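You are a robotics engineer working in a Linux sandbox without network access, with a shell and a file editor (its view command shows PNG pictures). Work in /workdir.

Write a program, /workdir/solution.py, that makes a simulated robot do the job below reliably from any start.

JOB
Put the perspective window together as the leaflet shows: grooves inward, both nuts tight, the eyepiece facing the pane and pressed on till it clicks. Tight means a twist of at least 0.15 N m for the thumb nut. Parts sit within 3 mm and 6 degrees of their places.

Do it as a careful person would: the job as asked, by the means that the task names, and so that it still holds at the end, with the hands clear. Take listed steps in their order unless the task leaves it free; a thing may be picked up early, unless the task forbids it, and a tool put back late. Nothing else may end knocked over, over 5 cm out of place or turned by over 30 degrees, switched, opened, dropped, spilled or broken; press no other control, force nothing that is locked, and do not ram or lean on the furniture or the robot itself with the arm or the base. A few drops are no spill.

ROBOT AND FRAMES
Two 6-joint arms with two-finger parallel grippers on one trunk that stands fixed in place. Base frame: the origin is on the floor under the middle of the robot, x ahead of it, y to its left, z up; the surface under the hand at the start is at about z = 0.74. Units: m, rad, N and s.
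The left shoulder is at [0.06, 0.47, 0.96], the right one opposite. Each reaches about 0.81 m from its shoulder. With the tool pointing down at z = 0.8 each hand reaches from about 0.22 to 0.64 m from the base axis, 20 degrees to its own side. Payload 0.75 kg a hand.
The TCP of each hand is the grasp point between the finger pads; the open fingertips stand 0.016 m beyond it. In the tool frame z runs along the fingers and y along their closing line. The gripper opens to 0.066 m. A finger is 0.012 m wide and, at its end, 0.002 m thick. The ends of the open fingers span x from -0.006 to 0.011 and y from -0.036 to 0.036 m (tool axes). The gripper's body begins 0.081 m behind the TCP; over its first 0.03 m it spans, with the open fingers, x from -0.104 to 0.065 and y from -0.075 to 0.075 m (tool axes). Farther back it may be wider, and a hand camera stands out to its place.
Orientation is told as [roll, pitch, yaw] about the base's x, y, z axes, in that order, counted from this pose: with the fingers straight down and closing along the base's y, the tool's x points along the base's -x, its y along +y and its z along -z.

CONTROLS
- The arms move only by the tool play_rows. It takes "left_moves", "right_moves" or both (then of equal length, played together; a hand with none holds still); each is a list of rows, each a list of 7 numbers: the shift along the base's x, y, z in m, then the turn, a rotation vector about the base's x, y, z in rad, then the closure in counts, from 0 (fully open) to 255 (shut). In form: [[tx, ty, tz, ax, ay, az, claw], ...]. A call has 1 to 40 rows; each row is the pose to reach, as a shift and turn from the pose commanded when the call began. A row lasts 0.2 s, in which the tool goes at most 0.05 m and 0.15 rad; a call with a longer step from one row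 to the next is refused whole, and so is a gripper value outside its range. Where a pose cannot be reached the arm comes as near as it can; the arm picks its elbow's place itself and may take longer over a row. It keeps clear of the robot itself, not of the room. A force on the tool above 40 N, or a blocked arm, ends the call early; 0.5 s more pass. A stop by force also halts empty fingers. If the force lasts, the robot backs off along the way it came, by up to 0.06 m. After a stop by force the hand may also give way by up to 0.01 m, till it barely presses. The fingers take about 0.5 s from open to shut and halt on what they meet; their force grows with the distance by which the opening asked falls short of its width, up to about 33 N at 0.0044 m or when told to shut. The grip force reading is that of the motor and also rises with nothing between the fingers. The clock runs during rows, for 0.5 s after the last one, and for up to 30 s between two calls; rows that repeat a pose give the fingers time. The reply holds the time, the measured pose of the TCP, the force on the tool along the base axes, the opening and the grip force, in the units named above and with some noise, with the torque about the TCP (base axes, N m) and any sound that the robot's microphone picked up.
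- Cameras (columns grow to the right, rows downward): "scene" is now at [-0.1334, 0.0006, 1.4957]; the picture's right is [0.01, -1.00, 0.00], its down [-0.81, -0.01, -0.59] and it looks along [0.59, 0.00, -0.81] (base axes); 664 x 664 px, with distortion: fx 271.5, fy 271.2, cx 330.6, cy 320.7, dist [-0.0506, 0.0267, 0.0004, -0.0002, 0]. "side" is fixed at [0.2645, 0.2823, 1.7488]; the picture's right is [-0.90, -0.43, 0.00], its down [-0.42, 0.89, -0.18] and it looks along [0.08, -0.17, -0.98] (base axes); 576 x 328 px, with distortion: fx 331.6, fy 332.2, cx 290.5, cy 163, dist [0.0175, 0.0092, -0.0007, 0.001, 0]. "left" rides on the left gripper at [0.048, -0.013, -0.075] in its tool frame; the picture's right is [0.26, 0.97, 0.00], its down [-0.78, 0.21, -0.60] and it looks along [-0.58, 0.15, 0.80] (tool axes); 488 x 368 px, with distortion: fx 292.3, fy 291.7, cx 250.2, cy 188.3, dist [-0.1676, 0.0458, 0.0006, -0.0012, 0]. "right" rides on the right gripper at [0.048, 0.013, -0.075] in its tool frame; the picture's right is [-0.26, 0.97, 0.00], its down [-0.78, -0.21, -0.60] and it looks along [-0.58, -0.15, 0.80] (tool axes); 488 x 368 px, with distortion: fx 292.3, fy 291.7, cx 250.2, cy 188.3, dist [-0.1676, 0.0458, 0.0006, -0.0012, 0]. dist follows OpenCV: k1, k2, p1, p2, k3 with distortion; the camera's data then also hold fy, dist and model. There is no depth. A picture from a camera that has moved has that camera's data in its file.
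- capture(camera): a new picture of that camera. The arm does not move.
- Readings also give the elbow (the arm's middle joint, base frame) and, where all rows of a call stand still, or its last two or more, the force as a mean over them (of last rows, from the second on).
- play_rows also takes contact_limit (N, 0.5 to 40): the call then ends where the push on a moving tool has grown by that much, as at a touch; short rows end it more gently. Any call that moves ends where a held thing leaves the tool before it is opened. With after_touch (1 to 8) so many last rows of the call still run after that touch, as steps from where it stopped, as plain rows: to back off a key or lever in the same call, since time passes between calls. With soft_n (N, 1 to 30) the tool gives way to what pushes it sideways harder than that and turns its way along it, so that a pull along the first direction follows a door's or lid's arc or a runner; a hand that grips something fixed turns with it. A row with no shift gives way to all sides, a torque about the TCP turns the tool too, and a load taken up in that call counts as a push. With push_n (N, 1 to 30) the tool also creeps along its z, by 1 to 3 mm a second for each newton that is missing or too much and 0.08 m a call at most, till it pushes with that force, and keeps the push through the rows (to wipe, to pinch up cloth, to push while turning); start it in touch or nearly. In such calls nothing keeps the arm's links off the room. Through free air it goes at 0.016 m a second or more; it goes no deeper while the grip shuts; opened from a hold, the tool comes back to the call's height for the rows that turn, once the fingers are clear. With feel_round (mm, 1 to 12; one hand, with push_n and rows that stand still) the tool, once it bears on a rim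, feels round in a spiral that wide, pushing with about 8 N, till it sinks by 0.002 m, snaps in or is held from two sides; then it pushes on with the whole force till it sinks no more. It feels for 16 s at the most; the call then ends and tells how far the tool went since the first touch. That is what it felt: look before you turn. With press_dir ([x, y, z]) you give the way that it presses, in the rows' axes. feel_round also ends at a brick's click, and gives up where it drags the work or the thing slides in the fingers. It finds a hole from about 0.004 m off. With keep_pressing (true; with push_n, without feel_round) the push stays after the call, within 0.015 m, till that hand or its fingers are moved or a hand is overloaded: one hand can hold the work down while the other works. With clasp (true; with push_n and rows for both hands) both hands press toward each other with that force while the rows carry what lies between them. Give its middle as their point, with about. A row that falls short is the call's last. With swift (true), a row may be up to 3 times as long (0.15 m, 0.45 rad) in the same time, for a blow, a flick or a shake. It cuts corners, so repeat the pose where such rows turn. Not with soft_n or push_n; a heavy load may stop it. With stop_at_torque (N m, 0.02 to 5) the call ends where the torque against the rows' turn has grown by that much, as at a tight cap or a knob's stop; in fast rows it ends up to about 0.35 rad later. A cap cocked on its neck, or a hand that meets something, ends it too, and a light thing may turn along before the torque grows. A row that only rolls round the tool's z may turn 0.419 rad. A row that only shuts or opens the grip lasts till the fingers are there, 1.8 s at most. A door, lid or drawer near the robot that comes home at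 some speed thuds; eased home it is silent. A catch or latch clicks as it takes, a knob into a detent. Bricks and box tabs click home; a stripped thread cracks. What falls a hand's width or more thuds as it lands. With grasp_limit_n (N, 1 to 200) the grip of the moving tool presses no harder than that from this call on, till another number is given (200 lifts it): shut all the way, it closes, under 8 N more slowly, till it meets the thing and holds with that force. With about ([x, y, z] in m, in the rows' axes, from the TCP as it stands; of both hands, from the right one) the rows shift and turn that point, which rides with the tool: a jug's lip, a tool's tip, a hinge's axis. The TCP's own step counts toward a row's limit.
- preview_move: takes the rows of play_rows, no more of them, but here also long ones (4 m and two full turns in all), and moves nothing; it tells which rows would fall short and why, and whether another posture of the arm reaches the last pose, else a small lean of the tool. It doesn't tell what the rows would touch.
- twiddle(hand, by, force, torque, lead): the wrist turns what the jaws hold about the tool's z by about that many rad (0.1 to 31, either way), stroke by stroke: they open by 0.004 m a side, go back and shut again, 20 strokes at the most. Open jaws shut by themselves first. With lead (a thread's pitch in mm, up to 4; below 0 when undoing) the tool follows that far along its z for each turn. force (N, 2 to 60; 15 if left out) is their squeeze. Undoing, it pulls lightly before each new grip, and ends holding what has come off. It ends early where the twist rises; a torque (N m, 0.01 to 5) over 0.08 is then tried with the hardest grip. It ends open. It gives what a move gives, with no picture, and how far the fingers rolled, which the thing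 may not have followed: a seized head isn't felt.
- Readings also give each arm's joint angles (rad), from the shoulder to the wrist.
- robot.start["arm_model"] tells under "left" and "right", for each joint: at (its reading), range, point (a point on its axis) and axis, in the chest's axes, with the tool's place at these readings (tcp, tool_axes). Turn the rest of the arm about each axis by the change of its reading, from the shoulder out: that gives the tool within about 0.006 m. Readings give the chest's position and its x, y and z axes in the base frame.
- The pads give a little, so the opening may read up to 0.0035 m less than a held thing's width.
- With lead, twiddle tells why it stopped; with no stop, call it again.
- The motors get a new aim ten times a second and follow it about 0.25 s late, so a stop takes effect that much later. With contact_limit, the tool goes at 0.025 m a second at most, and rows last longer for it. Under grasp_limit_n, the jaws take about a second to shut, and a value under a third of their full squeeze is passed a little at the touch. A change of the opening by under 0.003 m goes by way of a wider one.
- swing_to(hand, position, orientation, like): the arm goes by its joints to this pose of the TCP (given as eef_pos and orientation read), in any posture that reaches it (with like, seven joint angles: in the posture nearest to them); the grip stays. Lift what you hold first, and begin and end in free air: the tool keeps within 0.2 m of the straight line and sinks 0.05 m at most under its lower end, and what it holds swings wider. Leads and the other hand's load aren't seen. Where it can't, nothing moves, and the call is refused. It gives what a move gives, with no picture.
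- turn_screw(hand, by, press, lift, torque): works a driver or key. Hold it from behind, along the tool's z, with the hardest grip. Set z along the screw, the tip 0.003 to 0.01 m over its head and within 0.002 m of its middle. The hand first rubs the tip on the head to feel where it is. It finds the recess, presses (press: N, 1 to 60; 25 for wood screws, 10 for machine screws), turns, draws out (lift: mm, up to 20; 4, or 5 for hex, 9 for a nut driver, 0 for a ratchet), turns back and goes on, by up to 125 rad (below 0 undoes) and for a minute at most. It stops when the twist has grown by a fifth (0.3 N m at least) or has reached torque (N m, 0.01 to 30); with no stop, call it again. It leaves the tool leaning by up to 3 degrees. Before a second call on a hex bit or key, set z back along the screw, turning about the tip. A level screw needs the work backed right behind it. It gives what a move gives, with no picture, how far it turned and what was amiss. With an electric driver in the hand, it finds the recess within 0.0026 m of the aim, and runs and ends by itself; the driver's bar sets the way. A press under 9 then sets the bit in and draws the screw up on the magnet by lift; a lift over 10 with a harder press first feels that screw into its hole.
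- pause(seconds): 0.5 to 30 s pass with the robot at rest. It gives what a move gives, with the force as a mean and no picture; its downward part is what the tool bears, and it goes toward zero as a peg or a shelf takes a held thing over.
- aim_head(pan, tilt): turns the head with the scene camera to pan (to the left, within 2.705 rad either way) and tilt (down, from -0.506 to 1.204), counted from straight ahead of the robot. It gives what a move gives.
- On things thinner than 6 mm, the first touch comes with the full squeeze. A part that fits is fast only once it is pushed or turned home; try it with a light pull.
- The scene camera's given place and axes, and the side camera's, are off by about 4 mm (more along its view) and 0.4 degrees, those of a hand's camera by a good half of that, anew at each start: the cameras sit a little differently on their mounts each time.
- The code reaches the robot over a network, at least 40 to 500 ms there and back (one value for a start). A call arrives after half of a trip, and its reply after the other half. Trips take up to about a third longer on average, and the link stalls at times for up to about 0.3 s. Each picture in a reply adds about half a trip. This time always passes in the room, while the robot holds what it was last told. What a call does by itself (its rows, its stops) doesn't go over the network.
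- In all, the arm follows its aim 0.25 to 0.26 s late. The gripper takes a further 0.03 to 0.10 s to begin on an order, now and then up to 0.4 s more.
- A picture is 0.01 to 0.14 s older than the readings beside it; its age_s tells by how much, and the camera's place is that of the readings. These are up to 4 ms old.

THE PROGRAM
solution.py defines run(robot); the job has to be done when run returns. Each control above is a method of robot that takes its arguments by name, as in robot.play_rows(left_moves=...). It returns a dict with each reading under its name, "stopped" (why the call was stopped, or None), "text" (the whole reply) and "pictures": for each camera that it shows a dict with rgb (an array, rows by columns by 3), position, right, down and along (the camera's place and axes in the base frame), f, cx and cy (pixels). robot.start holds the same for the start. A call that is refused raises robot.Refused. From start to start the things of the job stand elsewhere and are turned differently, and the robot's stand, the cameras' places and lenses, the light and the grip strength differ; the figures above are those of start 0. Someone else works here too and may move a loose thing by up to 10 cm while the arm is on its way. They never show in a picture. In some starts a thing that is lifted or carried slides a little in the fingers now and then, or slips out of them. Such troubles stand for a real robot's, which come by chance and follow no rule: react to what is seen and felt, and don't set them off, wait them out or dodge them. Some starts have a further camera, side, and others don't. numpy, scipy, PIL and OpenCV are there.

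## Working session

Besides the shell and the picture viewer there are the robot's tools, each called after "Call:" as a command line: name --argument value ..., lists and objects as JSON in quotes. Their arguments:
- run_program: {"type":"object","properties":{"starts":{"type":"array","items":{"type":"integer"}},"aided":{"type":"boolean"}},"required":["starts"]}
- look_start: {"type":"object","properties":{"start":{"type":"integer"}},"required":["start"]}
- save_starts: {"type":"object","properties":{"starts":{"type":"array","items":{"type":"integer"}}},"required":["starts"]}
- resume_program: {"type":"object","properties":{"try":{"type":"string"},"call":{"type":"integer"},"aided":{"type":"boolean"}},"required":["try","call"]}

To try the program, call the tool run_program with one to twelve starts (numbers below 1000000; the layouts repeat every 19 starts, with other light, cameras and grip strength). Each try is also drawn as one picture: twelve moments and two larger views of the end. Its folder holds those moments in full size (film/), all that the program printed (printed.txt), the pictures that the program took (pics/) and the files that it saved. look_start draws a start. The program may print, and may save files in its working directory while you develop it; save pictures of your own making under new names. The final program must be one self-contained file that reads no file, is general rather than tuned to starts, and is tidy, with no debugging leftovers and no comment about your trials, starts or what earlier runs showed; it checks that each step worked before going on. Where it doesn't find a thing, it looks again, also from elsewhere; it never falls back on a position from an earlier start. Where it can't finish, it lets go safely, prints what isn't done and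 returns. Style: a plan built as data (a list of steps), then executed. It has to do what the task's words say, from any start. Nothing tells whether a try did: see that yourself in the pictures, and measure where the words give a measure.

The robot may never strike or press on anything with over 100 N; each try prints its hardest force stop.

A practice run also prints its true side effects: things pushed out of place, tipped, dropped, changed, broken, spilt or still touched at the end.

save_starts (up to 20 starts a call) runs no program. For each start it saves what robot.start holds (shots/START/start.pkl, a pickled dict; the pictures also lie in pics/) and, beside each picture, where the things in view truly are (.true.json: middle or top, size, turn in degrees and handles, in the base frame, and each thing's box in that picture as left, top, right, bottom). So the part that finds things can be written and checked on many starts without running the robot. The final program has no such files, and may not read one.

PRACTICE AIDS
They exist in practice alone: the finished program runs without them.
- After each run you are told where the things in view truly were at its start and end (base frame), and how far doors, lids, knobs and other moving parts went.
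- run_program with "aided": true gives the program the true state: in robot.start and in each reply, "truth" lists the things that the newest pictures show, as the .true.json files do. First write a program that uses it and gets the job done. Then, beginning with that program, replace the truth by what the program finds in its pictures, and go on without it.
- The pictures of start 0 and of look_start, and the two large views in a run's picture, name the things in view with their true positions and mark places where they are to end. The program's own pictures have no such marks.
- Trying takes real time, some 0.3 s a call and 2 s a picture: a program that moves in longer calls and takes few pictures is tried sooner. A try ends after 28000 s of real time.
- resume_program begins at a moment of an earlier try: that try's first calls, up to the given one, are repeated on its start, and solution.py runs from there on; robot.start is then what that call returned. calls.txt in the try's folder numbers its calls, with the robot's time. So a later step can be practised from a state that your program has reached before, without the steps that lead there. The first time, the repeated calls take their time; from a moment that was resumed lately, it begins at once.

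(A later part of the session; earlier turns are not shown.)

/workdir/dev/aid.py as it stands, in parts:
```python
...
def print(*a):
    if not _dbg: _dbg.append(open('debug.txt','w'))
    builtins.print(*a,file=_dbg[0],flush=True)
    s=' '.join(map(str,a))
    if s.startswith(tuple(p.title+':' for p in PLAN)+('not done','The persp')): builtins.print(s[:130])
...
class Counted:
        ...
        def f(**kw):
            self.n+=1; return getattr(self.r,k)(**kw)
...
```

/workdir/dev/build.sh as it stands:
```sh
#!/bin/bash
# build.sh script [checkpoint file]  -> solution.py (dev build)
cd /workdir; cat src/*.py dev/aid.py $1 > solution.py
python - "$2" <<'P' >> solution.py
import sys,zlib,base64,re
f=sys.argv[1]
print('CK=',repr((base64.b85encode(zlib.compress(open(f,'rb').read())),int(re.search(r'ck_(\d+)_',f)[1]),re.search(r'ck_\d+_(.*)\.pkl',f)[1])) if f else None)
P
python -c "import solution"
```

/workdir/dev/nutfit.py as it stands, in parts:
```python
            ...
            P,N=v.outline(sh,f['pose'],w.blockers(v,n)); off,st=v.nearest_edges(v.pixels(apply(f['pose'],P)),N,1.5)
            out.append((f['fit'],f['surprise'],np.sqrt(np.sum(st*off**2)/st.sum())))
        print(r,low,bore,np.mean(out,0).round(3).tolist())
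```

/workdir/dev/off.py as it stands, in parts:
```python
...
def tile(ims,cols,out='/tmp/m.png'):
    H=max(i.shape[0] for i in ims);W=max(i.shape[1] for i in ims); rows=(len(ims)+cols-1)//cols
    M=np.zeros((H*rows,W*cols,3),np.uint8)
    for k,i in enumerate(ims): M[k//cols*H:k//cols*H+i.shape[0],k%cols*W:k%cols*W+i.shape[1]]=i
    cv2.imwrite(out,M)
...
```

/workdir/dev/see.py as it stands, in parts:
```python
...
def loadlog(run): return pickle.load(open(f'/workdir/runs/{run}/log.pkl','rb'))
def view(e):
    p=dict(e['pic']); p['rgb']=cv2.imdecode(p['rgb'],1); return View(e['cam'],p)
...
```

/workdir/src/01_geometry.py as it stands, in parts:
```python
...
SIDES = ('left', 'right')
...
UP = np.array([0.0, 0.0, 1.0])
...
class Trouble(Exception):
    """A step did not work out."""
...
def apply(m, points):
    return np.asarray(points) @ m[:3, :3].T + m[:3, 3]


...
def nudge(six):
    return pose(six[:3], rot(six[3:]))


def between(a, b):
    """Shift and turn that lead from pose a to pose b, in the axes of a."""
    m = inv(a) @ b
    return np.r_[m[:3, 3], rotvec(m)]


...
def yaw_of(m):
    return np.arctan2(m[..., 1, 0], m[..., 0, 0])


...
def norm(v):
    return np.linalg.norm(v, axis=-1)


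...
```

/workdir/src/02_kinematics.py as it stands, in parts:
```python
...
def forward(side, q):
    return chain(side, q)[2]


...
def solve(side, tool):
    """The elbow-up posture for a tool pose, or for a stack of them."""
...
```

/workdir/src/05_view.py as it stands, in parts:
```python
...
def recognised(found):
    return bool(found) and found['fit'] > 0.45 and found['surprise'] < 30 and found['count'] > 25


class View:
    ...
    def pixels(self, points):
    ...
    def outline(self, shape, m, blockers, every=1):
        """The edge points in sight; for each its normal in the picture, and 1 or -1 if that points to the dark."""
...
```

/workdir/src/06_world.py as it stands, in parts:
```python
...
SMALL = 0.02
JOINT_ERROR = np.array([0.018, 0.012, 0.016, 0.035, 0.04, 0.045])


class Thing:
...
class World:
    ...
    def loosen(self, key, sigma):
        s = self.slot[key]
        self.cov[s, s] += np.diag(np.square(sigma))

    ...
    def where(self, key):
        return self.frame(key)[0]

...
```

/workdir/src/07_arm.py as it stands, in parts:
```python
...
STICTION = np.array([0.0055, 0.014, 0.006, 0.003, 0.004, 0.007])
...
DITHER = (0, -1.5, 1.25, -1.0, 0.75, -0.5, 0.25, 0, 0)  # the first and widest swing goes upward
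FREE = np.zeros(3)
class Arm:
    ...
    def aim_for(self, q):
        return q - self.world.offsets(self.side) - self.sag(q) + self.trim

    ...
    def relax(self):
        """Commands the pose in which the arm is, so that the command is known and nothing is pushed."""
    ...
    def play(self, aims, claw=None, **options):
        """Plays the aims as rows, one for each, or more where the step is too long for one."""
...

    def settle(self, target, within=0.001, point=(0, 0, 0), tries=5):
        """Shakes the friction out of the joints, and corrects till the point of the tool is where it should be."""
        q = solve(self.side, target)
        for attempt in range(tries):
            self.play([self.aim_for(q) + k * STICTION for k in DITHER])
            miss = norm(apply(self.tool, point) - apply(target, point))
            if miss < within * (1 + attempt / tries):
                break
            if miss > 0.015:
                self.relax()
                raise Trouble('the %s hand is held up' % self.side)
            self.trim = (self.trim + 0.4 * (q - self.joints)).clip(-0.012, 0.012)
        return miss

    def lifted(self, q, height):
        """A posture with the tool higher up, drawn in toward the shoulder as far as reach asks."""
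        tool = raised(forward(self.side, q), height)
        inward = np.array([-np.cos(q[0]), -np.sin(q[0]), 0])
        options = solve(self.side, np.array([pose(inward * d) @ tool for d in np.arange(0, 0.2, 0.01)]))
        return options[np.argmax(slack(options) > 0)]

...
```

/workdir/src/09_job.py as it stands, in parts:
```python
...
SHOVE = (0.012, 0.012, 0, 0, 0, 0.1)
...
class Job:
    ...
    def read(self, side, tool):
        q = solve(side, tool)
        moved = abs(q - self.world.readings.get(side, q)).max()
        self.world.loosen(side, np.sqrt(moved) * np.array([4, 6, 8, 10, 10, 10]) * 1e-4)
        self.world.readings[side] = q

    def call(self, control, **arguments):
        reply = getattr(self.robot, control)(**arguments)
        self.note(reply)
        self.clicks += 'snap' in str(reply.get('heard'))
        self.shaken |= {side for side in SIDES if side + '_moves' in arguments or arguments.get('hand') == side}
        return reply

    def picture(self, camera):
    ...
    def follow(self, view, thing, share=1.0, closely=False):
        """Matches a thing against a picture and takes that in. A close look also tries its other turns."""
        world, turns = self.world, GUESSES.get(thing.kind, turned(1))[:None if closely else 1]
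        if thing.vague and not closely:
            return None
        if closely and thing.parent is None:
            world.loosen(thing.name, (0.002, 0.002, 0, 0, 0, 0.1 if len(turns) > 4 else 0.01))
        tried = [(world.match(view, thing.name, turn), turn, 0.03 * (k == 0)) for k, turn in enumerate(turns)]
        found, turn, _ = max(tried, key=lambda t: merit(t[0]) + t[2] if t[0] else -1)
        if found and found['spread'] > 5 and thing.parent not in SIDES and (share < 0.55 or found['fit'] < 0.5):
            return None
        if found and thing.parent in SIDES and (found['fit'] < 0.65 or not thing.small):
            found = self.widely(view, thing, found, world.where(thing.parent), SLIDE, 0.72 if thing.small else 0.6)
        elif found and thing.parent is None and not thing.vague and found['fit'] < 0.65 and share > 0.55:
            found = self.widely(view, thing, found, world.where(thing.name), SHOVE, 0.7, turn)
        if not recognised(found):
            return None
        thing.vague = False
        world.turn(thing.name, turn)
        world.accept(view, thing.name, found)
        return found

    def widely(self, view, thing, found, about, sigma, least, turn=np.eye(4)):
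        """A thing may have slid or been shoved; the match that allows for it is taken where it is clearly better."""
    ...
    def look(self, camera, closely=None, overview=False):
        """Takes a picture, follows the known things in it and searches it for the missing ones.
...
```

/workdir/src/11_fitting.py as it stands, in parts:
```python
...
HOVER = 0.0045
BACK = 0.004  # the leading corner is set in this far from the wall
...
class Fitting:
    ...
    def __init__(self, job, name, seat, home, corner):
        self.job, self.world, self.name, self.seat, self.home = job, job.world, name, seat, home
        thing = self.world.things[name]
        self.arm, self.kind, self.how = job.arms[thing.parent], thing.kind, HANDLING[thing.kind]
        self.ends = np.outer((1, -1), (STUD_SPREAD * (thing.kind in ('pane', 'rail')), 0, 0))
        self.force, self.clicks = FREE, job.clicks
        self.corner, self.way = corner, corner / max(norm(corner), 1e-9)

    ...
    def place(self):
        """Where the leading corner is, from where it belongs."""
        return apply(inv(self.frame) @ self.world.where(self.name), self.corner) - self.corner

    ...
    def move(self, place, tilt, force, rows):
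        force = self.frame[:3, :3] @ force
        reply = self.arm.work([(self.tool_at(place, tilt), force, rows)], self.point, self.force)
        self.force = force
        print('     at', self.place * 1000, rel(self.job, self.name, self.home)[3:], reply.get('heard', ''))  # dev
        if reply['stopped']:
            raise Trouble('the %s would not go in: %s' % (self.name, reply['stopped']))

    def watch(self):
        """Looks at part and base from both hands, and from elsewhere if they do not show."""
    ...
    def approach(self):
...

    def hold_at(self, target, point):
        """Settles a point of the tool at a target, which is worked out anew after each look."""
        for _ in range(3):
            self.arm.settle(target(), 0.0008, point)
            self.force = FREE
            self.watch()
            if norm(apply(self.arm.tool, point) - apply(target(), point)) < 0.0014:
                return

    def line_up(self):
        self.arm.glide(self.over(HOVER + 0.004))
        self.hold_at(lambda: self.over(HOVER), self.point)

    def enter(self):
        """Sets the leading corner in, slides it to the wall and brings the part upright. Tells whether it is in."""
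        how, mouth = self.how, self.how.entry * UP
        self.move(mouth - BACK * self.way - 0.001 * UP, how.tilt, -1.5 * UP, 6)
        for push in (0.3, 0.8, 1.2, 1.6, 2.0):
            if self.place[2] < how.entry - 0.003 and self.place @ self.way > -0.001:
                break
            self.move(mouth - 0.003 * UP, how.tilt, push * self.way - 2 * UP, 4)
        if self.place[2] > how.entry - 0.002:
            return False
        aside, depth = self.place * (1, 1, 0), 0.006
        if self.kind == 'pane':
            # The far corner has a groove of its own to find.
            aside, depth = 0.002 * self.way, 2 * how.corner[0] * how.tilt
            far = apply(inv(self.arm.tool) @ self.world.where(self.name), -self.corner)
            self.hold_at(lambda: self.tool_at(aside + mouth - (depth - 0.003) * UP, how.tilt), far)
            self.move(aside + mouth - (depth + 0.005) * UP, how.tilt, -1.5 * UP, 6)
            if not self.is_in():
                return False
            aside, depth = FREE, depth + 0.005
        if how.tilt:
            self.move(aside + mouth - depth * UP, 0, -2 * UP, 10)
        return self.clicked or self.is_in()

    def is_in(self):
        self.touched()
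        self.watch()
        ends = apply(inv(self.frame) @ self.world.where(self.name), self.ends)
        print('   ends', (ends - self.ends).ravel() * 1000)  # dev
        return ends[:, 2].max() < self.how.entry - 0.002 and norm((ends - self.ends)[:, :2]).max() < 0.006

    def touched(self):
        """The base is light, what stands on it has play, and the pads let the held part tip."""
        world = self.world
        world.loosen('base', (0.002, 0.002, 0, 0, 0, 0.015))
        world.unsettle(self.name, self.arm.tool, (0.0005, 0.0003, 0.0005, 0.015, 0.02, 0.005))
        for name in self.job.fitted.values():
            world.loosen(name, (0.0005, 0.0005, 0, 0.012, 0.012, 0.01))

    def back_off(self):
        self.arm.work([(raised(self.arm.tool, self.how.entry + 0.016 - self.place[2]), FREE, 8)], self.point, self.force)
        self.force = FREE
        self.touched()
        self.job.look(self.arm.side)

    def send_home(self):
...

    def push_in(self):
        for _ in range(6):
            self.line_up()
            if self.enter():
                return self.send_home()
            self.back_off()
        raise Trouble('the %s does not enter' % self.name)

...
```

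```bash
cd /workdir && python - <<'P'
from dev.see import *
np.set_printoptions(precision=1,suppress=True,linewidth=220)
L=loadlog('035_start108')
for i in (0,1,2,3,54,55):
    print(i,L[i]['t'],L[i]['cam'],[(t['name'],t['centre']) for t in L[i].get('truth') or [] if 'rail' in t['name']])
P
python dev/see.py 035_start108 2 1.5 54 55
```

```text
0 8.5 scene [('top rail', [0.332, -0.262, 0.759]), ('rail rest', [0.332, -0.262, 0.747])]
1 20.7 left [('top rail', [0.332, -0.262, 0.759]), ('rail rest', [0.332, -0.262, 0.747])]
2 27.4 left [('top rail', [0.332, -0.262, 0.759]), ('rail rest', [0.332, -0.262, 0.747])]
3 34.6 right [('top rail', [0.332, -0.262, 0.759]), ('rail rest', [0.332, -0.262, 0.747])]
54 518.1 right [('top rail', [0.332, -0.262, 0.759]), ('rail rest', [0.332, -0.262, 0.747])]
55 529.1 scene [('top rail', [0.332, -0.262, 0.759]), ('rail rest', [0.332, -0.262, 0.747])]
```

View /tmp/m.png

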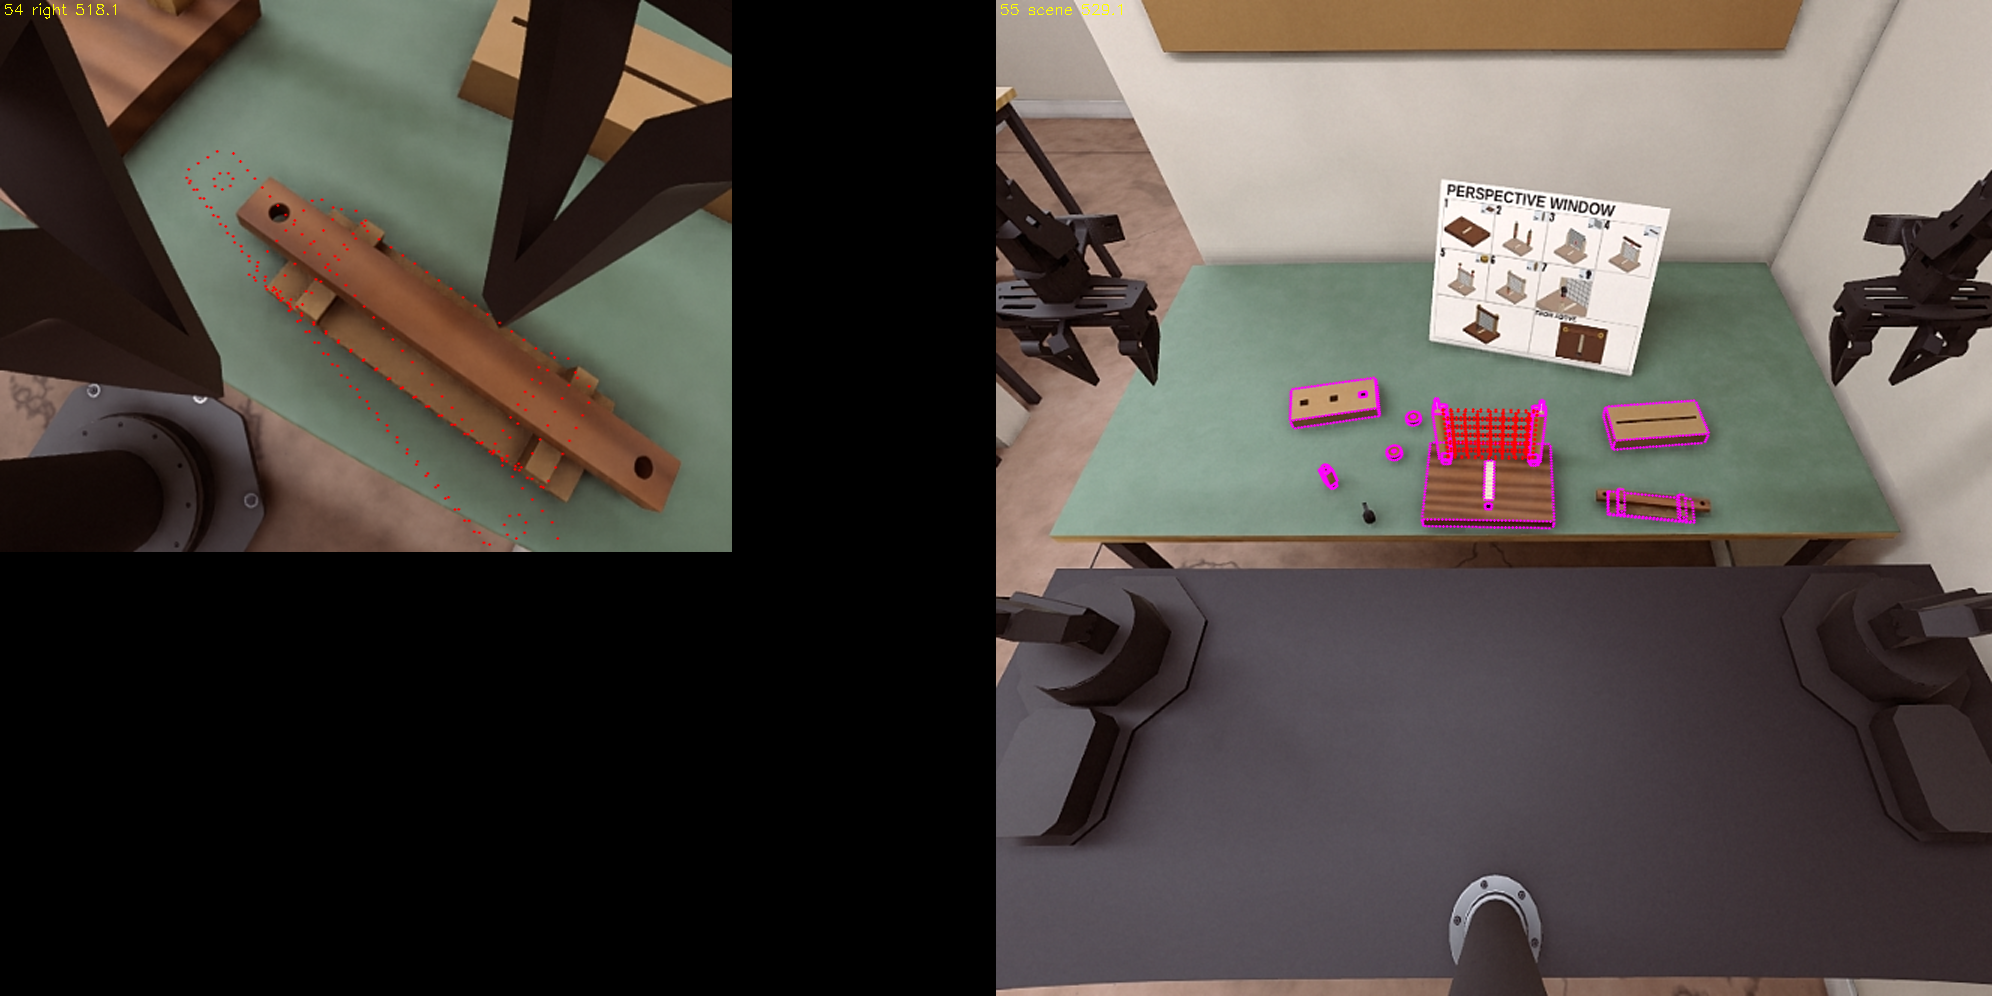

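```bash
cd /workdir && ls dev; sed -n 1,40p dev/nutfit.py | cut -c1-220; cat src/03_shape.py | sed -n 1,126p | grep -n "def " ; python - <<'P'
from dev.see import *
np.set_printoptions(precision=1,suppress=True,linewidth=220)
L=loadlog('035_start108')
for i in range(0,56):
    e=L[i]; s=e['before']; k=6+list(s['th']).index('rail rest'); m=s['th']['rail rest'][1]@nudge(s['x'][6*k:6*k+6])
    if i<3 or 'rail rest' in e['res']: print(i,e['cam'],m[:2,3]*1000,round(np.degrees(yaw_of(m))),{n:(round(f['fit'],2),round(f['surprise'])) for n,f in e['res'].items() if 'rail' in n})
P
```

```text
aid.py
base0.py
build.sh
cal1.py
cal2.py
cal3.py
cal4.py
cal5.py
calls.py
cam.py
ck.py
clean.sh
det0.py
det1.py
det2.py
det3.py
det4.py
det5.py
ed.py
full.py
id1.py
id2.py
id3.py
k0.py
kin.py
mont.py
null.py
nutfit.py
off.py
pinch.py
plan0.py
plan1.py
plot.py
refit.py
see.py
slides.py
stand.py
vis0.py
wide.py
x1.py
x10.py
x11.py
x12.py
x13.py
x14.py
x15.py
x2.py
x3.py
x4.py
x5.py
x6.py
x7.py
x8.py
x9.py
from dev.see import *
import glob,solution as S
def setw(s):
    w=World(THINGS); w.x=s['x'].copy(); w.cov=s['cov'].copy(); w.readings=dict(s['rd']); w.widths=dict(s['wd']); w.mounts=dict(s['mounts'])
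    for n,(p,a,f) in s['th'].items(): t=w.things[n]; t.parent,t.anchor,t.found=p,a.copy(),f
    return w
if __name__=='__main__':
  cases=[]
  for run in ('029_start7','029_start25','029_start44','028_start0','028_start7'):
    try: L=loadlog(run)
    except Exception: continue
    for i,e in enumerate(L):
        for n in ('nut 1','nut 2'):
            f=e['res'].get(n)
            if f and e['cam'] in SIDES and norm(f['pose'][:3,3])<0.2 and f['fit']>0.6 and e['before']['th'][n][0] not in SIDES and e['before']['th'][n][2] and len(e['before']['x'])==len(World(THINGS).x):
                cases.append((view(e),setw(e['before']),n))
  print(len(cases))
  for r in (0.012,0.01225,0.0125):
    for low in (0.003,0.0035,0.004,0.0045):
      for bore in (0.0026,0.003):
        sh=Shape().rod((0,0,low),r,NUT_HEIGHT-low,count=44).block(span(0.006),span(0.006),(0,low)).ring((0,0,NUT_HEIGHT),bore,count=14,dark=1)
        out=[]
        for v,w,n in cases:
            w.things[n].shape=sh; f=w.match(v,n)
            P,N=v.outline(sh,f['pose'],w.blockers(v,n)); off,st=v.nearest_edges(v.pixels(apply(f['pose'],P)),N,1.5)
            out.append((f['fit'],f['surprise'],np.sqrt(np.sum(st*off**2)/st.sum())))
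        print(r,low,bore,np.mean(out,0).round(3).tolist())
9:    def __init__(self, step=0.003):
13:    def mark(self, points, tangents, darker=0.0):
17:    def line(self, a, b, step=None, darker=0.0):
22:    def loop(self, corners, step=None, dark=0):
28:    def rect(self, x, y, z, step=None, dark=0):
31:    def block(self, x, y, z):
37:    def box(self, x, y, z, step=None):
44:    def ring(self, centre, radius, axis=2, count=20, dark=0):
48:    def bar(self, a, b, half):
54:    def spokes(axis, count):
58:    def rod(self, foot, radius, length, axis=2, count=20, rims=(0, 1)):
68:    def hull(self, corners):
73:    def edges(self, eye):
92:    def hides(self, points, eye, grow=-0.0002):
101:    def distance(self, points):
107:    def core(self, count):
115:    def skin(self, step=0.012):
123:def span(half, middle=0.0):
0 scene [0. 0.] 0 {'rail rest': (0.72, 1)}
1 left [ 326.4 -267. ] -97 {}
2 left [ 326.3 -266.3] -97 {}
3 right [ 325.5 -265.2] -97 {'rail rest': (0.51, 3), 'rail': (0.63, 4)}
12 scene [ 332.7 -261. ] -97 {'rail rest': (0.72, 0), 'rail': (0.89, 7)}
28 left [ 331.6 -260.9] -97 {'rail rest': (0.76, 2), 'rail': (0.71, 0)}
29 right [ 332.2 -261.2] -97 {'rail rest': (0.64, 2), 'rail': (0.88, 7)}
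30 left [ 331.8 -260.8] -97 {'rail rest': (0.78, 0), 'rail': (0.81, 0)}
31 right [ 331.8 -260.8] -97 {'rail rest': (0.64, 0), 'rail': (0.85, 1)}
32 left [ 331.7 -260.7] -97 {'rail rest': (0.74, 0), 'rail': (0.81, 1)}
33 right [ 331.7 -260.7] -97 {'rail rest': (0.63, 1), 'rail': (0.87, 0)}
34 right [ 331.7 -260.6] -97 {'rail rest': (0.64, 0), 'rail': (0.86, 0)}
36 right [ 331.7 -260.6] -97 {'rail rest': (0.72, 1), 'rail': (0.91, 0)}
37 right [ 331.6 -260.3] -97 {'rail rest': (0.81, 1), 'rail': (0.87, 1)}
39 left [ 331.5 -259.9] -97 {'rail rest': (0.69, 4), 'rail': (0.66, 0)}
41 left [ 331.8 -259.9] -97 {'rail rest': (0.66, 13), 'rail': (0.65, 0)}
43 left [ 331.9 -259.9] -97 {'rail rest': (0.74, 14), 'rail': (0.08, 0)}
45 left [ 315.4 -230.5] -111 {'rail rest': (0.79, 0), 'rail': (0.17, 0)}
47 left [ 315.4 -230.3] -111 {'rail rest': (0.82, 0), 'rail': (0.09, 0)}
49 left [ 315.5 -230.2] -111 {'rail rest': (0.79, 2), 'rail': (0.31, 0)}
51 left [ 315.7 -230.3] -112 {'rail rest': (0.8, 0)}
52 left [ 313.  -226.6] -112 {'rail rest': (0.07, 0), 'rail': (0.12, 0)}
54 right [ 313.  -226.8] -112 {'rail rest': (0.29, 13), 'rail': (0.05, 0)}
55 scene [ 313.  -226.8] -112 {'rail rest': (0.71, 9)}
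```

```bash
cd /workdir && python dev/see.py 035_start108 2 1.5 41 43 && grep -h MOVED runs/033*/debug.txt runs/035*/debug.txt | grep -v -E 'MOVED (pane|upright [12]|rail) \[' | cut -c1-100; cat dev/wide.py | head -30 | cut -c1-200
```

```text
   MOVED nut 1 [-1.2 -0.9 -0.7  0.3 -2.1  0. ] 0.62 0.73
   MOVED base [-32.3  20.8  -0.1   0.2   0.3 309.5] 0.19 0.78
   MOVED pane holder [ 11.2 -26.1  -3.5 -44.8  -7.    7.1] 0.31 0.8
   MOVED rail rest [-6.3 19.   1.1  3.2 -0.9  8.9] 0.26 0.89
   MOVED rail rest [  5.6 -10.1  -0.   -0.1  -0.1 -16.3] 0.07 0.78
   MOVED pane holder [ 2.8 -0.1 -0.2 -0.1 -0.1  4.4] 0.46 0.82
   MOVED base [ -46.6    7.7    0.2   -0.4   -2.5 -174. ] 0.31 0.81
   MOVED base [-43.2  20.5   0.4  -0.9  -2.2 -55.7] 0.47 0.79
   MOVED base [ -10.3    2.3    0.1   -0.1   -0.1 -191.4] 0.21 0.76
   MOVED base [ -14.6   27.3    0.     0.3    0.2 -301.6] 0.08 0.92
   MOVED rail rest [ -27.   -20.1   -0.    -0.     0.1 -248. ] 0.31 0.74
   MOVED rail rest [-2.5 -3.9 -0.  -0.   0.  -7. ] 0.18 0.8
   MOVED eyepiece [ -1.1   4.7  -0.   -0.1   0.  145.7] 0.56 0.72
   MOVED eyepiece [ -2.    1.9  -0.2   0.2  -0.3 -69.3] 0.56 0.7
from dev.nutfit import *
import time
L=loadlog('033_start103'); ims=[]
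for i in (38,40,54):
    e=L[i]; v=view(e)
    for sg in (SLIDE,(0.005,0.0005,0.012,0.01,0.1,0.01),(0.005,0.001,0.012,0.03,0.1,0.03),(0.002,0.001,0.003,0.03,0.05,0.03)):
        w=setw(e['before']); n='upright 2'; side=w.things[n].parent
        w.unsettle(n,w.where(side),CREEP); w.unsettle(n,w.where(side),np.array(sg))
        t=time.time(); f=w.match(v,n); d=inv(w.where(side))@w.eye(v)[0]@f['pose']@inv(w.where(n))@w.where(side)
        print(i,sg,round(f['fit'],2),round(f['surprise'],1),round(f['spread']),between(np.eye(4),d)*1000,round(time.time()-t,2),w.widths[side])
    e['res']={n:f}; ims.append(overlay(e,sc=2.5,rot=True,crop=n))
tile(ims,3)
```

View /tmp/m.png

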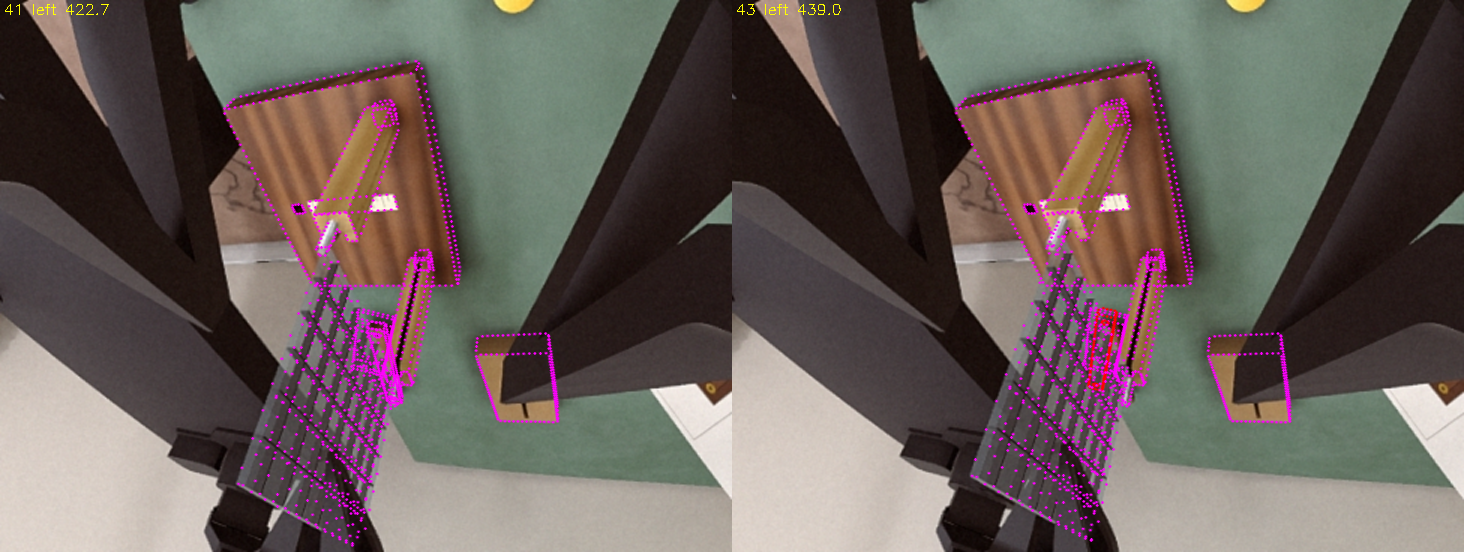

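```bash
cd /workdir && python - <<'P'
from dev.ed import *
sub('09',"""        moved = abs(q - self.world.readings.get(side, q)).max()
        self.world.loosen(side, np.sqrt(moved) * np.array([4, 6, 8, 10, 10, 10]) * 1e-4)
""","""        moved = abs(q - self.world.readings.get(side, q))
        self.world.loosen(side, np.sqrt(np.maximum(moved, moved[:5].max())) * JOINT_DRIFT)
""")
sub('06',"JOINT_ERROR = np.array([0.018, 0.012, 0.016, 0.035, 0.04, 0.045])\n","JOINT_ERROR = np.array([0.018, 0.012, 0.016, 0.035, 0.04, 0.045])\nJOINT_DRIFT = np.array([0.0004, 0.0006, 0.0008, 0.001, 0.001, 0.001])  # as the arm moves by one rad\n")
sub('09',"""        self.clicks += 'snap' in str(reply.get('heard'))
""","""        self.clicks += 'snap' in str(reply.get('heard'))
        for arm in self.arms.values():
            arm.adrift |= bool(reply['stopped'])
""")
sub('09',"""        elif found and thing.parent is None and not thing.vague and found['fit'] < 0.65 and share > 0.55:
            found = self.widely(view, thing, found, world.where(thing.name), SHOVE, 0.7, turn)
        if not recognised(found):
            return None
""","""        elif found and thing.parent is None and not thing.vague and found['fit'] < 0.65 and share > 0.55:
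            if found['count'] > 0.55 * len(view.outline(thing.shape, found['pose'], ())[0]):
                found = self.widely(view, thing, found, world.where(thing.name), SHOVE, 0.7, turn)
        if not recognised(found) or found['surprise'] > 14 and thing.name in self.fitted.values():
            return None
""")
cut('07',"    def settle(self","    def lifted(",'''    def miss(self, target, point):
        """How far a point of the tool is from where it should be; its height counts for less."""
        return norm((apply(self.tool, point) - apply(target, point)) * (1, 1, 0.6))

    def settle(self, target, within=0.001, point=(0, 0, 0), tries=5):
        """Shakes the friction out of the joints, and corrects till the point of the tool is where it should be."""
        q = solve(self.side, target)
        for attempt in range(tries):
            self.play([self.aim_for(q) + k * STICTION for k in DITHER])
            miss = self.miss(target, point)
            if miss < within * (1 + attempt / tries):
                break
            if miss > 0.01:
                self.relax()
                raise Trouble('the %s hand is held up' % self.side)
            if miss > 0.003 and attempt == 0:
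                self.relax()
                continue
            trim = (self.trim + 0.4 * (q - self.joints)).clip(-0.04, 0.04)
            self.trim = trim / max(1, norm(between(target, forward(self.side, q + trim))[:3]) / 0.007)

''')
cut('11',"    def hold_at(","    def line_up(",'''    def hold_at(self, target, point):
        """Settles a point of the tool at a target, which is worked out anew after each look."""
        for near in (0.0013, 0.0013, 0.002, 0.002, 0.003):
            self.arm.settle(target(), 0.0008, point)
            self.force = FREE
            self.watch()
            if self.arm.miss(target(), point) < near:
                return
        raise Trouble('the %s cannot be held over its place' % self.name)

''')
cut('11',"    def enter(","        aside, depth = self.place",'''    def drop_in(self):
        """Lowers the part straight. Where it meets the rim it is lifted, and lowered again against its drift."""
        entry = self.how.entry
        for _ in range(5):
            self.move((entry - 0.001) * UP - self.drift, 0, -1.5 * UP, 6)
            self.drift = (self.drift + 0.6 * self.place * (1, 1, 0)).clip(-0.0025, 0.0025)
            for push in (2, 3.5):
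                if self.place[2] > entry - 0.0035:
                    self.move((entry - 0.004) * UP, 0, -push * UP, 4)
            if self.place[2] < entry - 0.0028:
                return True
            self.move((entry + HOVER) * UP, 0, FREE, 5)
        return False

    def tip_in(self):
        """Sets the leading corner in, slides it to the wall and brings the part upright."""
        how, mouth = self.how, self.how.entry * UP
        self.move(mouth - BACK * self.way - 0.001 * UP, how.tilt, -1.5 * UP, 6)
        for push in (0.3, 0.8, 1.2, 1.6, 2.0):
            if self.place[2] < how.entry - 0.003 and self.place @ self.way > -0.001:
                break
            self.move(mouth - 0.003 * UP, how.tilt, push * self.way - 2 * UP, 4)
        if self.place[2] > how.entry - 0.002:
            return False
''')
sub('11',"""        if how.tilt:
            self.move(aside + mouth - depth * UP, 0, -2 * UP, 10)
        return self.clicked or self.is_in()
""","""        self.move(aside + mouth - depth * UP, 0, -2 * UP, 10)
        return True
""")
cut('11',"    def push_in(","        self.touched()\n        home =",'''    def enter(self):
        """Gets the part into the mouth of its seat; a nut slips over its stud as far as the thread."""
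        for _ in range(5):
            self.line_up()
            sunk = self.tip_in() if self.how.tilt else self.drop_in()
            if sunk and (self.kind == 'nut' or self.clicked or self.is_in()):
                return
            self.back_off()
        raise Trouble('the %s does not enter' % self.name)

    def put_in(self):
        job, nut = self.job, self.kind == 'nut'
        self.approach()
        self.enter()
        if not nut:
            self.send_home()
''')
sub('11',"self.force, self.clicks = FREE, job.clicks","self.force, self.drift, self.clicks = FREE, np.zeros(3), job.clicks")
P
sed -n '/^class Fitting/,/^def check_seat/p' src/11_fitting.py | sed -n '60,175p'; for s in 108 110 111; do cut -c1-150 runs/035_start$s/debug.txt | awk '/post in the base True/{f=1} f' | head -14; done
```

```text
            ahead = solve(arm.side, np.array([arm.tool, self.over(0), self.tool_at(FREE)]))
            seen.update(job.inspect(mate, self.name, 'base', other=ahead, afresh=True))
        raise Trouble('the %s and the base are not seen well enough' % self.name)

    def approach(self):
        job, arm = self.job, self.arm
        job.go(arm.side, forward(arm.side, arm.lifted(solve(arm.side, self.over(0)), 0.03)))
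        keep_hold(job, self.name)
        job.look(arm.side)
        ahead = solve(arm.side, np.array([arm.tool, self.over(0), self.tool_at(FREE)]))
        if self.name not in job.inspect(MATE[arm.side], self.name, 'base', other=ahead):
            self.watch()

    def hold_at(self, target, point):
        """Settles a point of the tool at a target, which is worked out anew after each look."""
        for near in (0.0013, 0.0013, 0.002, 0.002, 0.003):
            self.arm.settle(target(), 0.0008, point)
            self.force = FREE
            self.watch()
            if self.arm.miss(target(), point) < near:
                return
        raise Trouble('the %s cannot be held over its place' % self.name)

    def line_up(self):
        self.arm.glide(self.over(HOVER + 0.004))
        self.hold_at(lambda: self.over(HOVER), self.point)

    def drop_in(self):
        """Lowers the part straight. Where it meets the rim it is lifted, and lowered again against its drift."""
        entry = self.how.entry
        for _ in range(5):
            self.move((entry - 0.001) * UP - self.drift, 0, -1.5 * UP, 6)
            self.drift = (self.drift + 0.6 * self.place * (1, 1, 0)).clip(-0.0025, 0.0025)
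            for push in (2, 3.5):
                if self.place[2] > entry - 0.0035:
                    self.move((entry - 0.004) * UP, 0, -push * UP, 4)
            if self.place[2] < entry - 0.0028:
                return True
            self.move((entry + HOVER) * UP, 0, FREE, 5)
        return False

    def tip_in(self):
        """Sets the leading corner in, slides it to the wall and brings the part upright."""
        how, mouth = self.how, self.how.entry * UP
        self.move(mouth - BACK * self.way - 0.001 * UP, how.tilt, -1.5 * UP, 6)
        for push in (0.3, 0.8, 1.2, 1.6, 2.0):
            if self.place[2] < how.entry - 0.003 and self.place @ self.way > -0.001:
                break
            self.move(mouth - 0.003 * UP, how.tilt, push * self.way - 2 * UP, 4)
        if self.place[2] > how.entry - 0.002:
            return False
        aside, depth = self.place * (1, 1, 0), 0.006
        if self.kind == 'pane':
            # The far corner has a groove of its own to find.
            aside, depth = 0.002 * self.way, 2 * how.corner[0] * how.tilt
            far = apply(inv(self.arm.tool) @ self.world.where(self.name), -self.corner)
            self.hold_at(lambda: self.tool_at(aside + mouth - (depth - 0.003) * UP, how.tilt), far)
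            self.move(aside + mouth - (depth + 0.005) * UP, how.tilt, -1.5 * UP, 6)
            if not self.is_in():
                return False
            aside, depth = FREE, depth + 0.005
        self.move(aside + mouth - depth * UP, 0, -2 * UP, 10)
        return True

    def is_in(self):
        self.touched()
        self.watch()
        ends = apply(inv(self.frame) @ self.world.where(self.name), self.ends)
        print('   ends', (ends - self.ends).ravel() * 1000)  # dev
        return ends[:, 2].max() < self.how.entry - 0.002 and norm((ends - self.ends)[:, :2]).max() < 0.006

    def touched(self):
        """The base is light, what stands on it has play, and the pads let the held part tip."""
        world = self.world
        world.loosen('base', (0.002, 0.002, 0, 0, 0, 0.015))
        world.unsettle(self.name, self.arm.tool, (0.0005, 0.0003, 0.0005, 0.015, 0.02, 0.005))
        for name in self.job.fitted.values():
            world.loosen(name, (0.0005, 0.0005, 0, 0.012, 0.012, 0.01))

    def back_off(self):
        self.arm.work([(raised(self.arm.tool, self.how.entry + 0.016 - self.place[2]), FREE, 8)], self.point, self.force)
        self.force = FREE
        self.touched()
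        self.job.look(self.arm.side)

    def send_home(self):
        aside = self.place * (1, 1, 0)
        self.move(aside, 0, -2 * UP, 4 + int(self.how.entry / 0.005))
        for push in (self.how.push, 2 * self.how.push):
            self.move(aside, 0, -push * UP, 4)
            if self.clicked if self.kind == 'eyepiece' else self.place[2] < 0.003:
                return self.move(self.place, 0, -min(push / 2, 3) * UP, 3)
        raise Trouble('the %s does not go home' % self.name)

    def enter(self):
        """Gets the part into the mouth of its seat; a nut slips over its stud as far as the thread."""
        for _ in range(5):
            self.line_up()
            sunk = self.tip_in() if self.how.tilt else self.drop_in()
            if sunk and (self.kind == 'nut' or self.clicked or self.is_in()):
                return
            self.back_off()
        raise Trouble('the %s does not enter' % self.name)

    def put_in(self):
        job, nut = self.job, self.kind == 'nut'
        self.approach()
        self.enter()
        if not nut:
            self.send_home()
        self.touched()
        home = raised(self.home, THREAD * nut)
        self.world.put(self.name, 'base', home, SEATED)
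        if nut or self.clicked:
            # It is fast now, and must not be pulled at again whatever the pictures show.
            job.fitted[self.seat] = self.name
** stand the post in the base True base [362.  14.] -99 est [-2.7 -0.6  8.8] post [0.1 0.4 0. ] 0 real 2711 cpu 270
== checkpoint 11 call 928 t 2277.5
carry eyepiece left 0.02 [-0.  0. -1.]
eyepiece:0.60/1 base:0.77/0 [-0.1  0.7 15.5] [ 3.4 -5.3 -0.6] [0.2 0.2 0.3 3.1 6.8 5.6]
     at [1.7 0.  3.7] [ 3.9 -4.2 -2.9] 
eyepiece:0.46/1 base:0.75/0 [0.7 0.4 3.1] [ 4.5 -7.5 -2.7] [0.2 0.2 0.4 4.  7.1 6.4]
   ends [0.7 0.4 3.1 0.7 0.4 3.1]
     at [ 1.7 -0.3  0.5] [ 2.1 -3.9  1.2] snap
     at [ 1.6 -0.1  0.4] [-3.2  1.9  3.2] 
     at [1.9 0.2 0.5] [ 1.  -2.  -0.8] 
   sits eyepiece:0.74/0 base:0.77/0 [ 0.2  0.2  0.1 -6.1 -3.3 -6.6] [ 0.5  0.3  0.6 10.1 17.1 14.9]
** press the eyepiece on True base [362.  14.] -99 est [-2.4 -0.5  8.2] eyepiece [ 0.2 -0.6  0. ] 1 real 2845 cpu 286
== checkpoint 12 call 960 t 2356.8
** take the hands away True base [362.  14.] -99 est [-2.4 -0.5  8.2] eyepiece [ 0.2 -0.6  0. ] 1 real 2853 cpu 286
** stand the post in the base True base [396.   5.] 32 est [-5.   3.3 -0.4] post [-0.4  0.4  0. ] 180 real 1777 cpu 182
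== checkpoint 11 call 570 t 1402.0
carry eyepiece right 0.02 [-0.  0. -1.]
eyepiece:0.75/2 base:0.91/0 [ 0.2  1.  15.1] [-0.2 -1.7  1. ] [0.2 0.2 0.4 5.  8.3 7.8]
     at [3.3 0.8 2.9] [ 8.3 -9.2 -0. ] 
eyepiece:0.54/0 base:0.88/0 [2.7 0.8 1.9] [  6.4 -17.1   1.4] [0.4 0.2 1.  5.5 7.6 8.3]
eyepiece:0.75/2 base:0.87/1 [ 3. -0.  2.] [ 6.4 -7.9  1.5] [0.2 0.2 0.4 5.3 6.4 8.1]
   ends [ 3. -0.  2.  3. -0.  2.]
     at [ 2.4 -0.3  0.8] [-4.2  8.5 -2.1] snap
     at [ 2.1 -0.3  0.4] [-2.4  3.3  1.6] 
     at [ 1.8 -0.1  0.5] [ 0.5 -2.7 -0.9] 
   sits eyepiece:0.74/1 base:0.85/0 [0.3 0.2 0.5 7.9 7.6 7.4] [ 0.3  0.6  0.8 13.8 12.1 24.2]
** press the eyepiece on True base [396.   5.] 32 est [-4.7  3.2 -1.2] eyepiece [-0.4  0.4  0. ] 180 real 1887 cpu 195
== checkpoint 12 call 601 t 1466.5
** stand the post in the base True base [385.  23.] -104 est [ 2.8 -2.9 -1.2] post [-0.5  0.3  0. ] 90 real 1749 cpu 190
== checkpoint 11 call 529 t 1406.3
carry eyepiece right 0.02 [-0.1  0.  -1. ]
eyepiece:0.54/2 base:0.83/1 [-0.3 -0.2 15.4] [-2.9 -1.2 -1.2] [0.2 0.1 0.2 3.  7.5 5.4]
     at [0.8 0.2 3.6] [-1.3 -4.   4.9] 
eyepiece:0.54/0 base:0.85/0 [ 0.2 -0.3  2.8] [-7.3 -6.5  4.2] [0.2 0.1 0.2 3.8 8.4 6.3]
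   ends [ 0.2 -0.3  2.8  0.2 -0.3  2.8]
     at [-0.5 -0.1  0.3] [ 0.3 -0.5  5.6] snap
     at [-0.7 -0.2  0.1] [5.4 1.3 4.8] 
     at [ 0.4 -0.3  0.8] [-4.5 -3.3 -2.7] 
   sits eyepiece:0.56/1 base:0.84/0 [ 0.3  0.2  0.7  7.1 -4.   2.9] [ 0.5  0.2  0.5  6.6 17.6  9.5]
** press the eyepiece on True base [385.  23.] -103 est [  3.4  -3.5 -11.9] eyepiece [-0.2 -0.4  0. ] 0 real 1881 cpu 209
== checkpoint 12 call 559 t 1481.9
** take the hands away True base [385.  23.] -103 est [  3.4  -3.5 -11.9] eyepiece [-0.2 -0.4  0. ] 0 real 1891 cpu 211
```

```bash
cd /workdir && cat > dev/eye.py <<'P'
from dev.see import *
import glob,os
out=[]
for run in sorted(glob.glob('runs/03[35]*')):
    run=os.path.basename(run)
    try: L=loadlog(run)
    except Exception: continue
    for i,e in enumerate(L):
        f=e['res'].get('eyepiece'); t=[t for t in e.get('truth') or [] if t['name']=='eyepiece']
        if not f or not t or e['cam']=='scene' or f['fit']<.55: continue
        v=view(e); d=norm(f['pose'][:3,3]); t=t[0]
        yaw=np.radians(t.get('turn',t.get('turned',t.get('yaw_deg',0)))); ray=v.given[:3,3]-t['centre']; ray/=norm(ray)
        c=ray@[-np.sin(yaw),np.cos(yaw),0]
        if d<.2 and abs(c)>.55 and e['before']['th']['eyepiece'][0] not in SIDES:
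            u=v.pixels(apply(f['pose'],(0,0,.022))); r=.03*292/d
            im=cv2.warpAffine(v.rgb[...,::-1],np.array([[-130/r,0,130+u[0]*130/r],[0,-130/r,130+u[1]*130/r]]),(260,260),flags=cv2.INTER_CUBIC)
            im=(255*(im/255.)**.55).astype(np.uint8); cv2.putText(im,f"{run[9:]} {i} {c:.2f}",(3,14),0,.5,(0,255,255),1); out.append((c,d,im))
print(t,len(out))
a=sorted([o for o in out if o[0]>0],key=lambda o:o[1]/abs(o[0]))[:6]; b=sorted([o for o in out if o[0]<0],key=lambda o:o[1]/abs(o[0]))[:6]
tile([o[2] for o in a+b],6)
P
python dev/eye.py
```

```text
{'name': 'eyepiece', 'centre': [0.334, 0.035, 0.816], 'size': [0.028, 0.018, 0.04], 'yaw': -103.0, 'tilt': 0, 'foot_top_z': [0.796, 0.836]} 1
```

View /tmp/m.png

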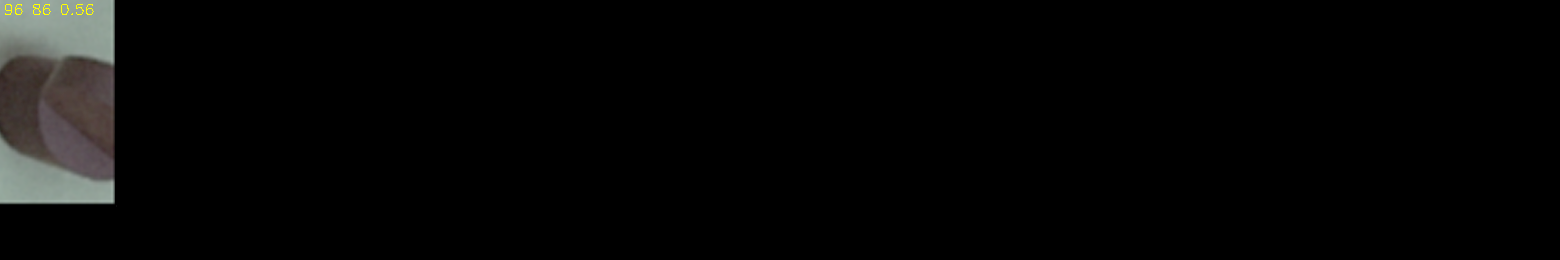

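```bash
cd /workdir && sed -i "s/if d<.2 and abs(c)>.55 and e\['before'\]\['th'\]\['eyepiece'\]\[0\] not in SIDES:/if d<.3 and abs(c)>.4:/; s/f\['fit'\]<.55/f['fit']<.45/; s/t.get('turn',t.get('turned',t.get('yaw_deg',0)))/t['yaw']/; s/\[:6\]/[:12]/g" dev/eye.py && python dev/eye.py
```

```text
{'name': 'eyepiece', 'centre': [0.334, 0.035, 0.816], 'size': [0.028, 0.018, 0.04], 'yaw': -103.0, 'tilt': 0, 'foot_top_z': [0.796, 0.836]} 11
```

View /tmp/m.png

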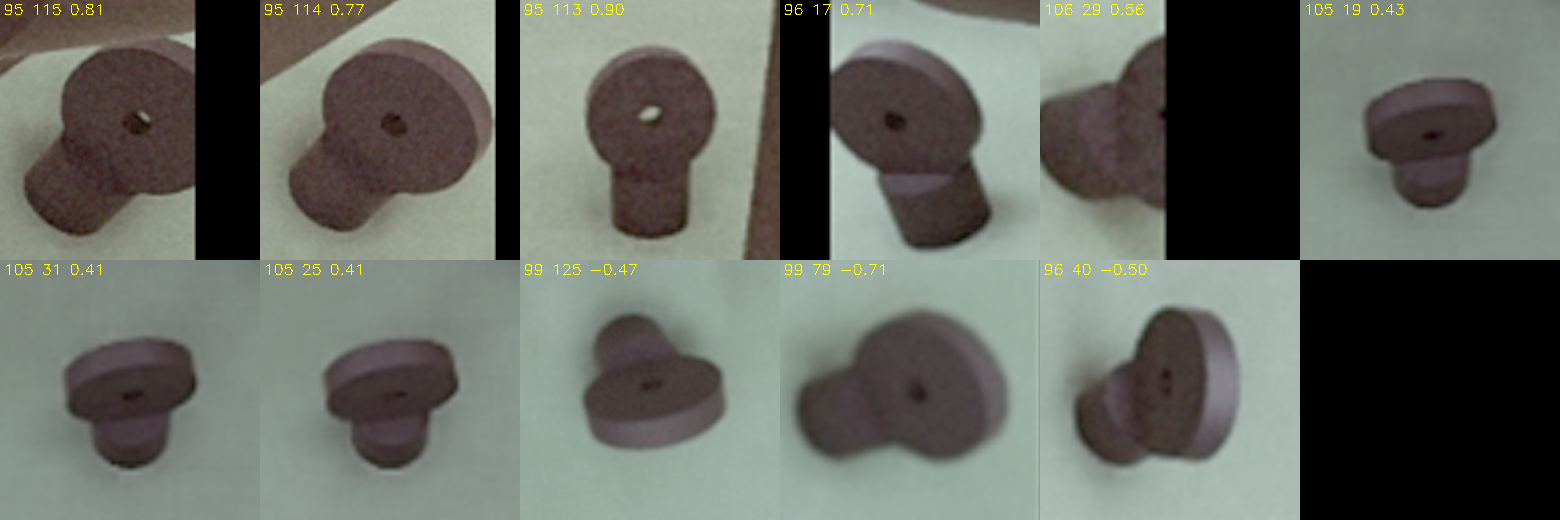

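```bash
cd /workdir
dev/build.sh dev/full.py && cp -r src bak/src_1320
```

```text
(no output)
```

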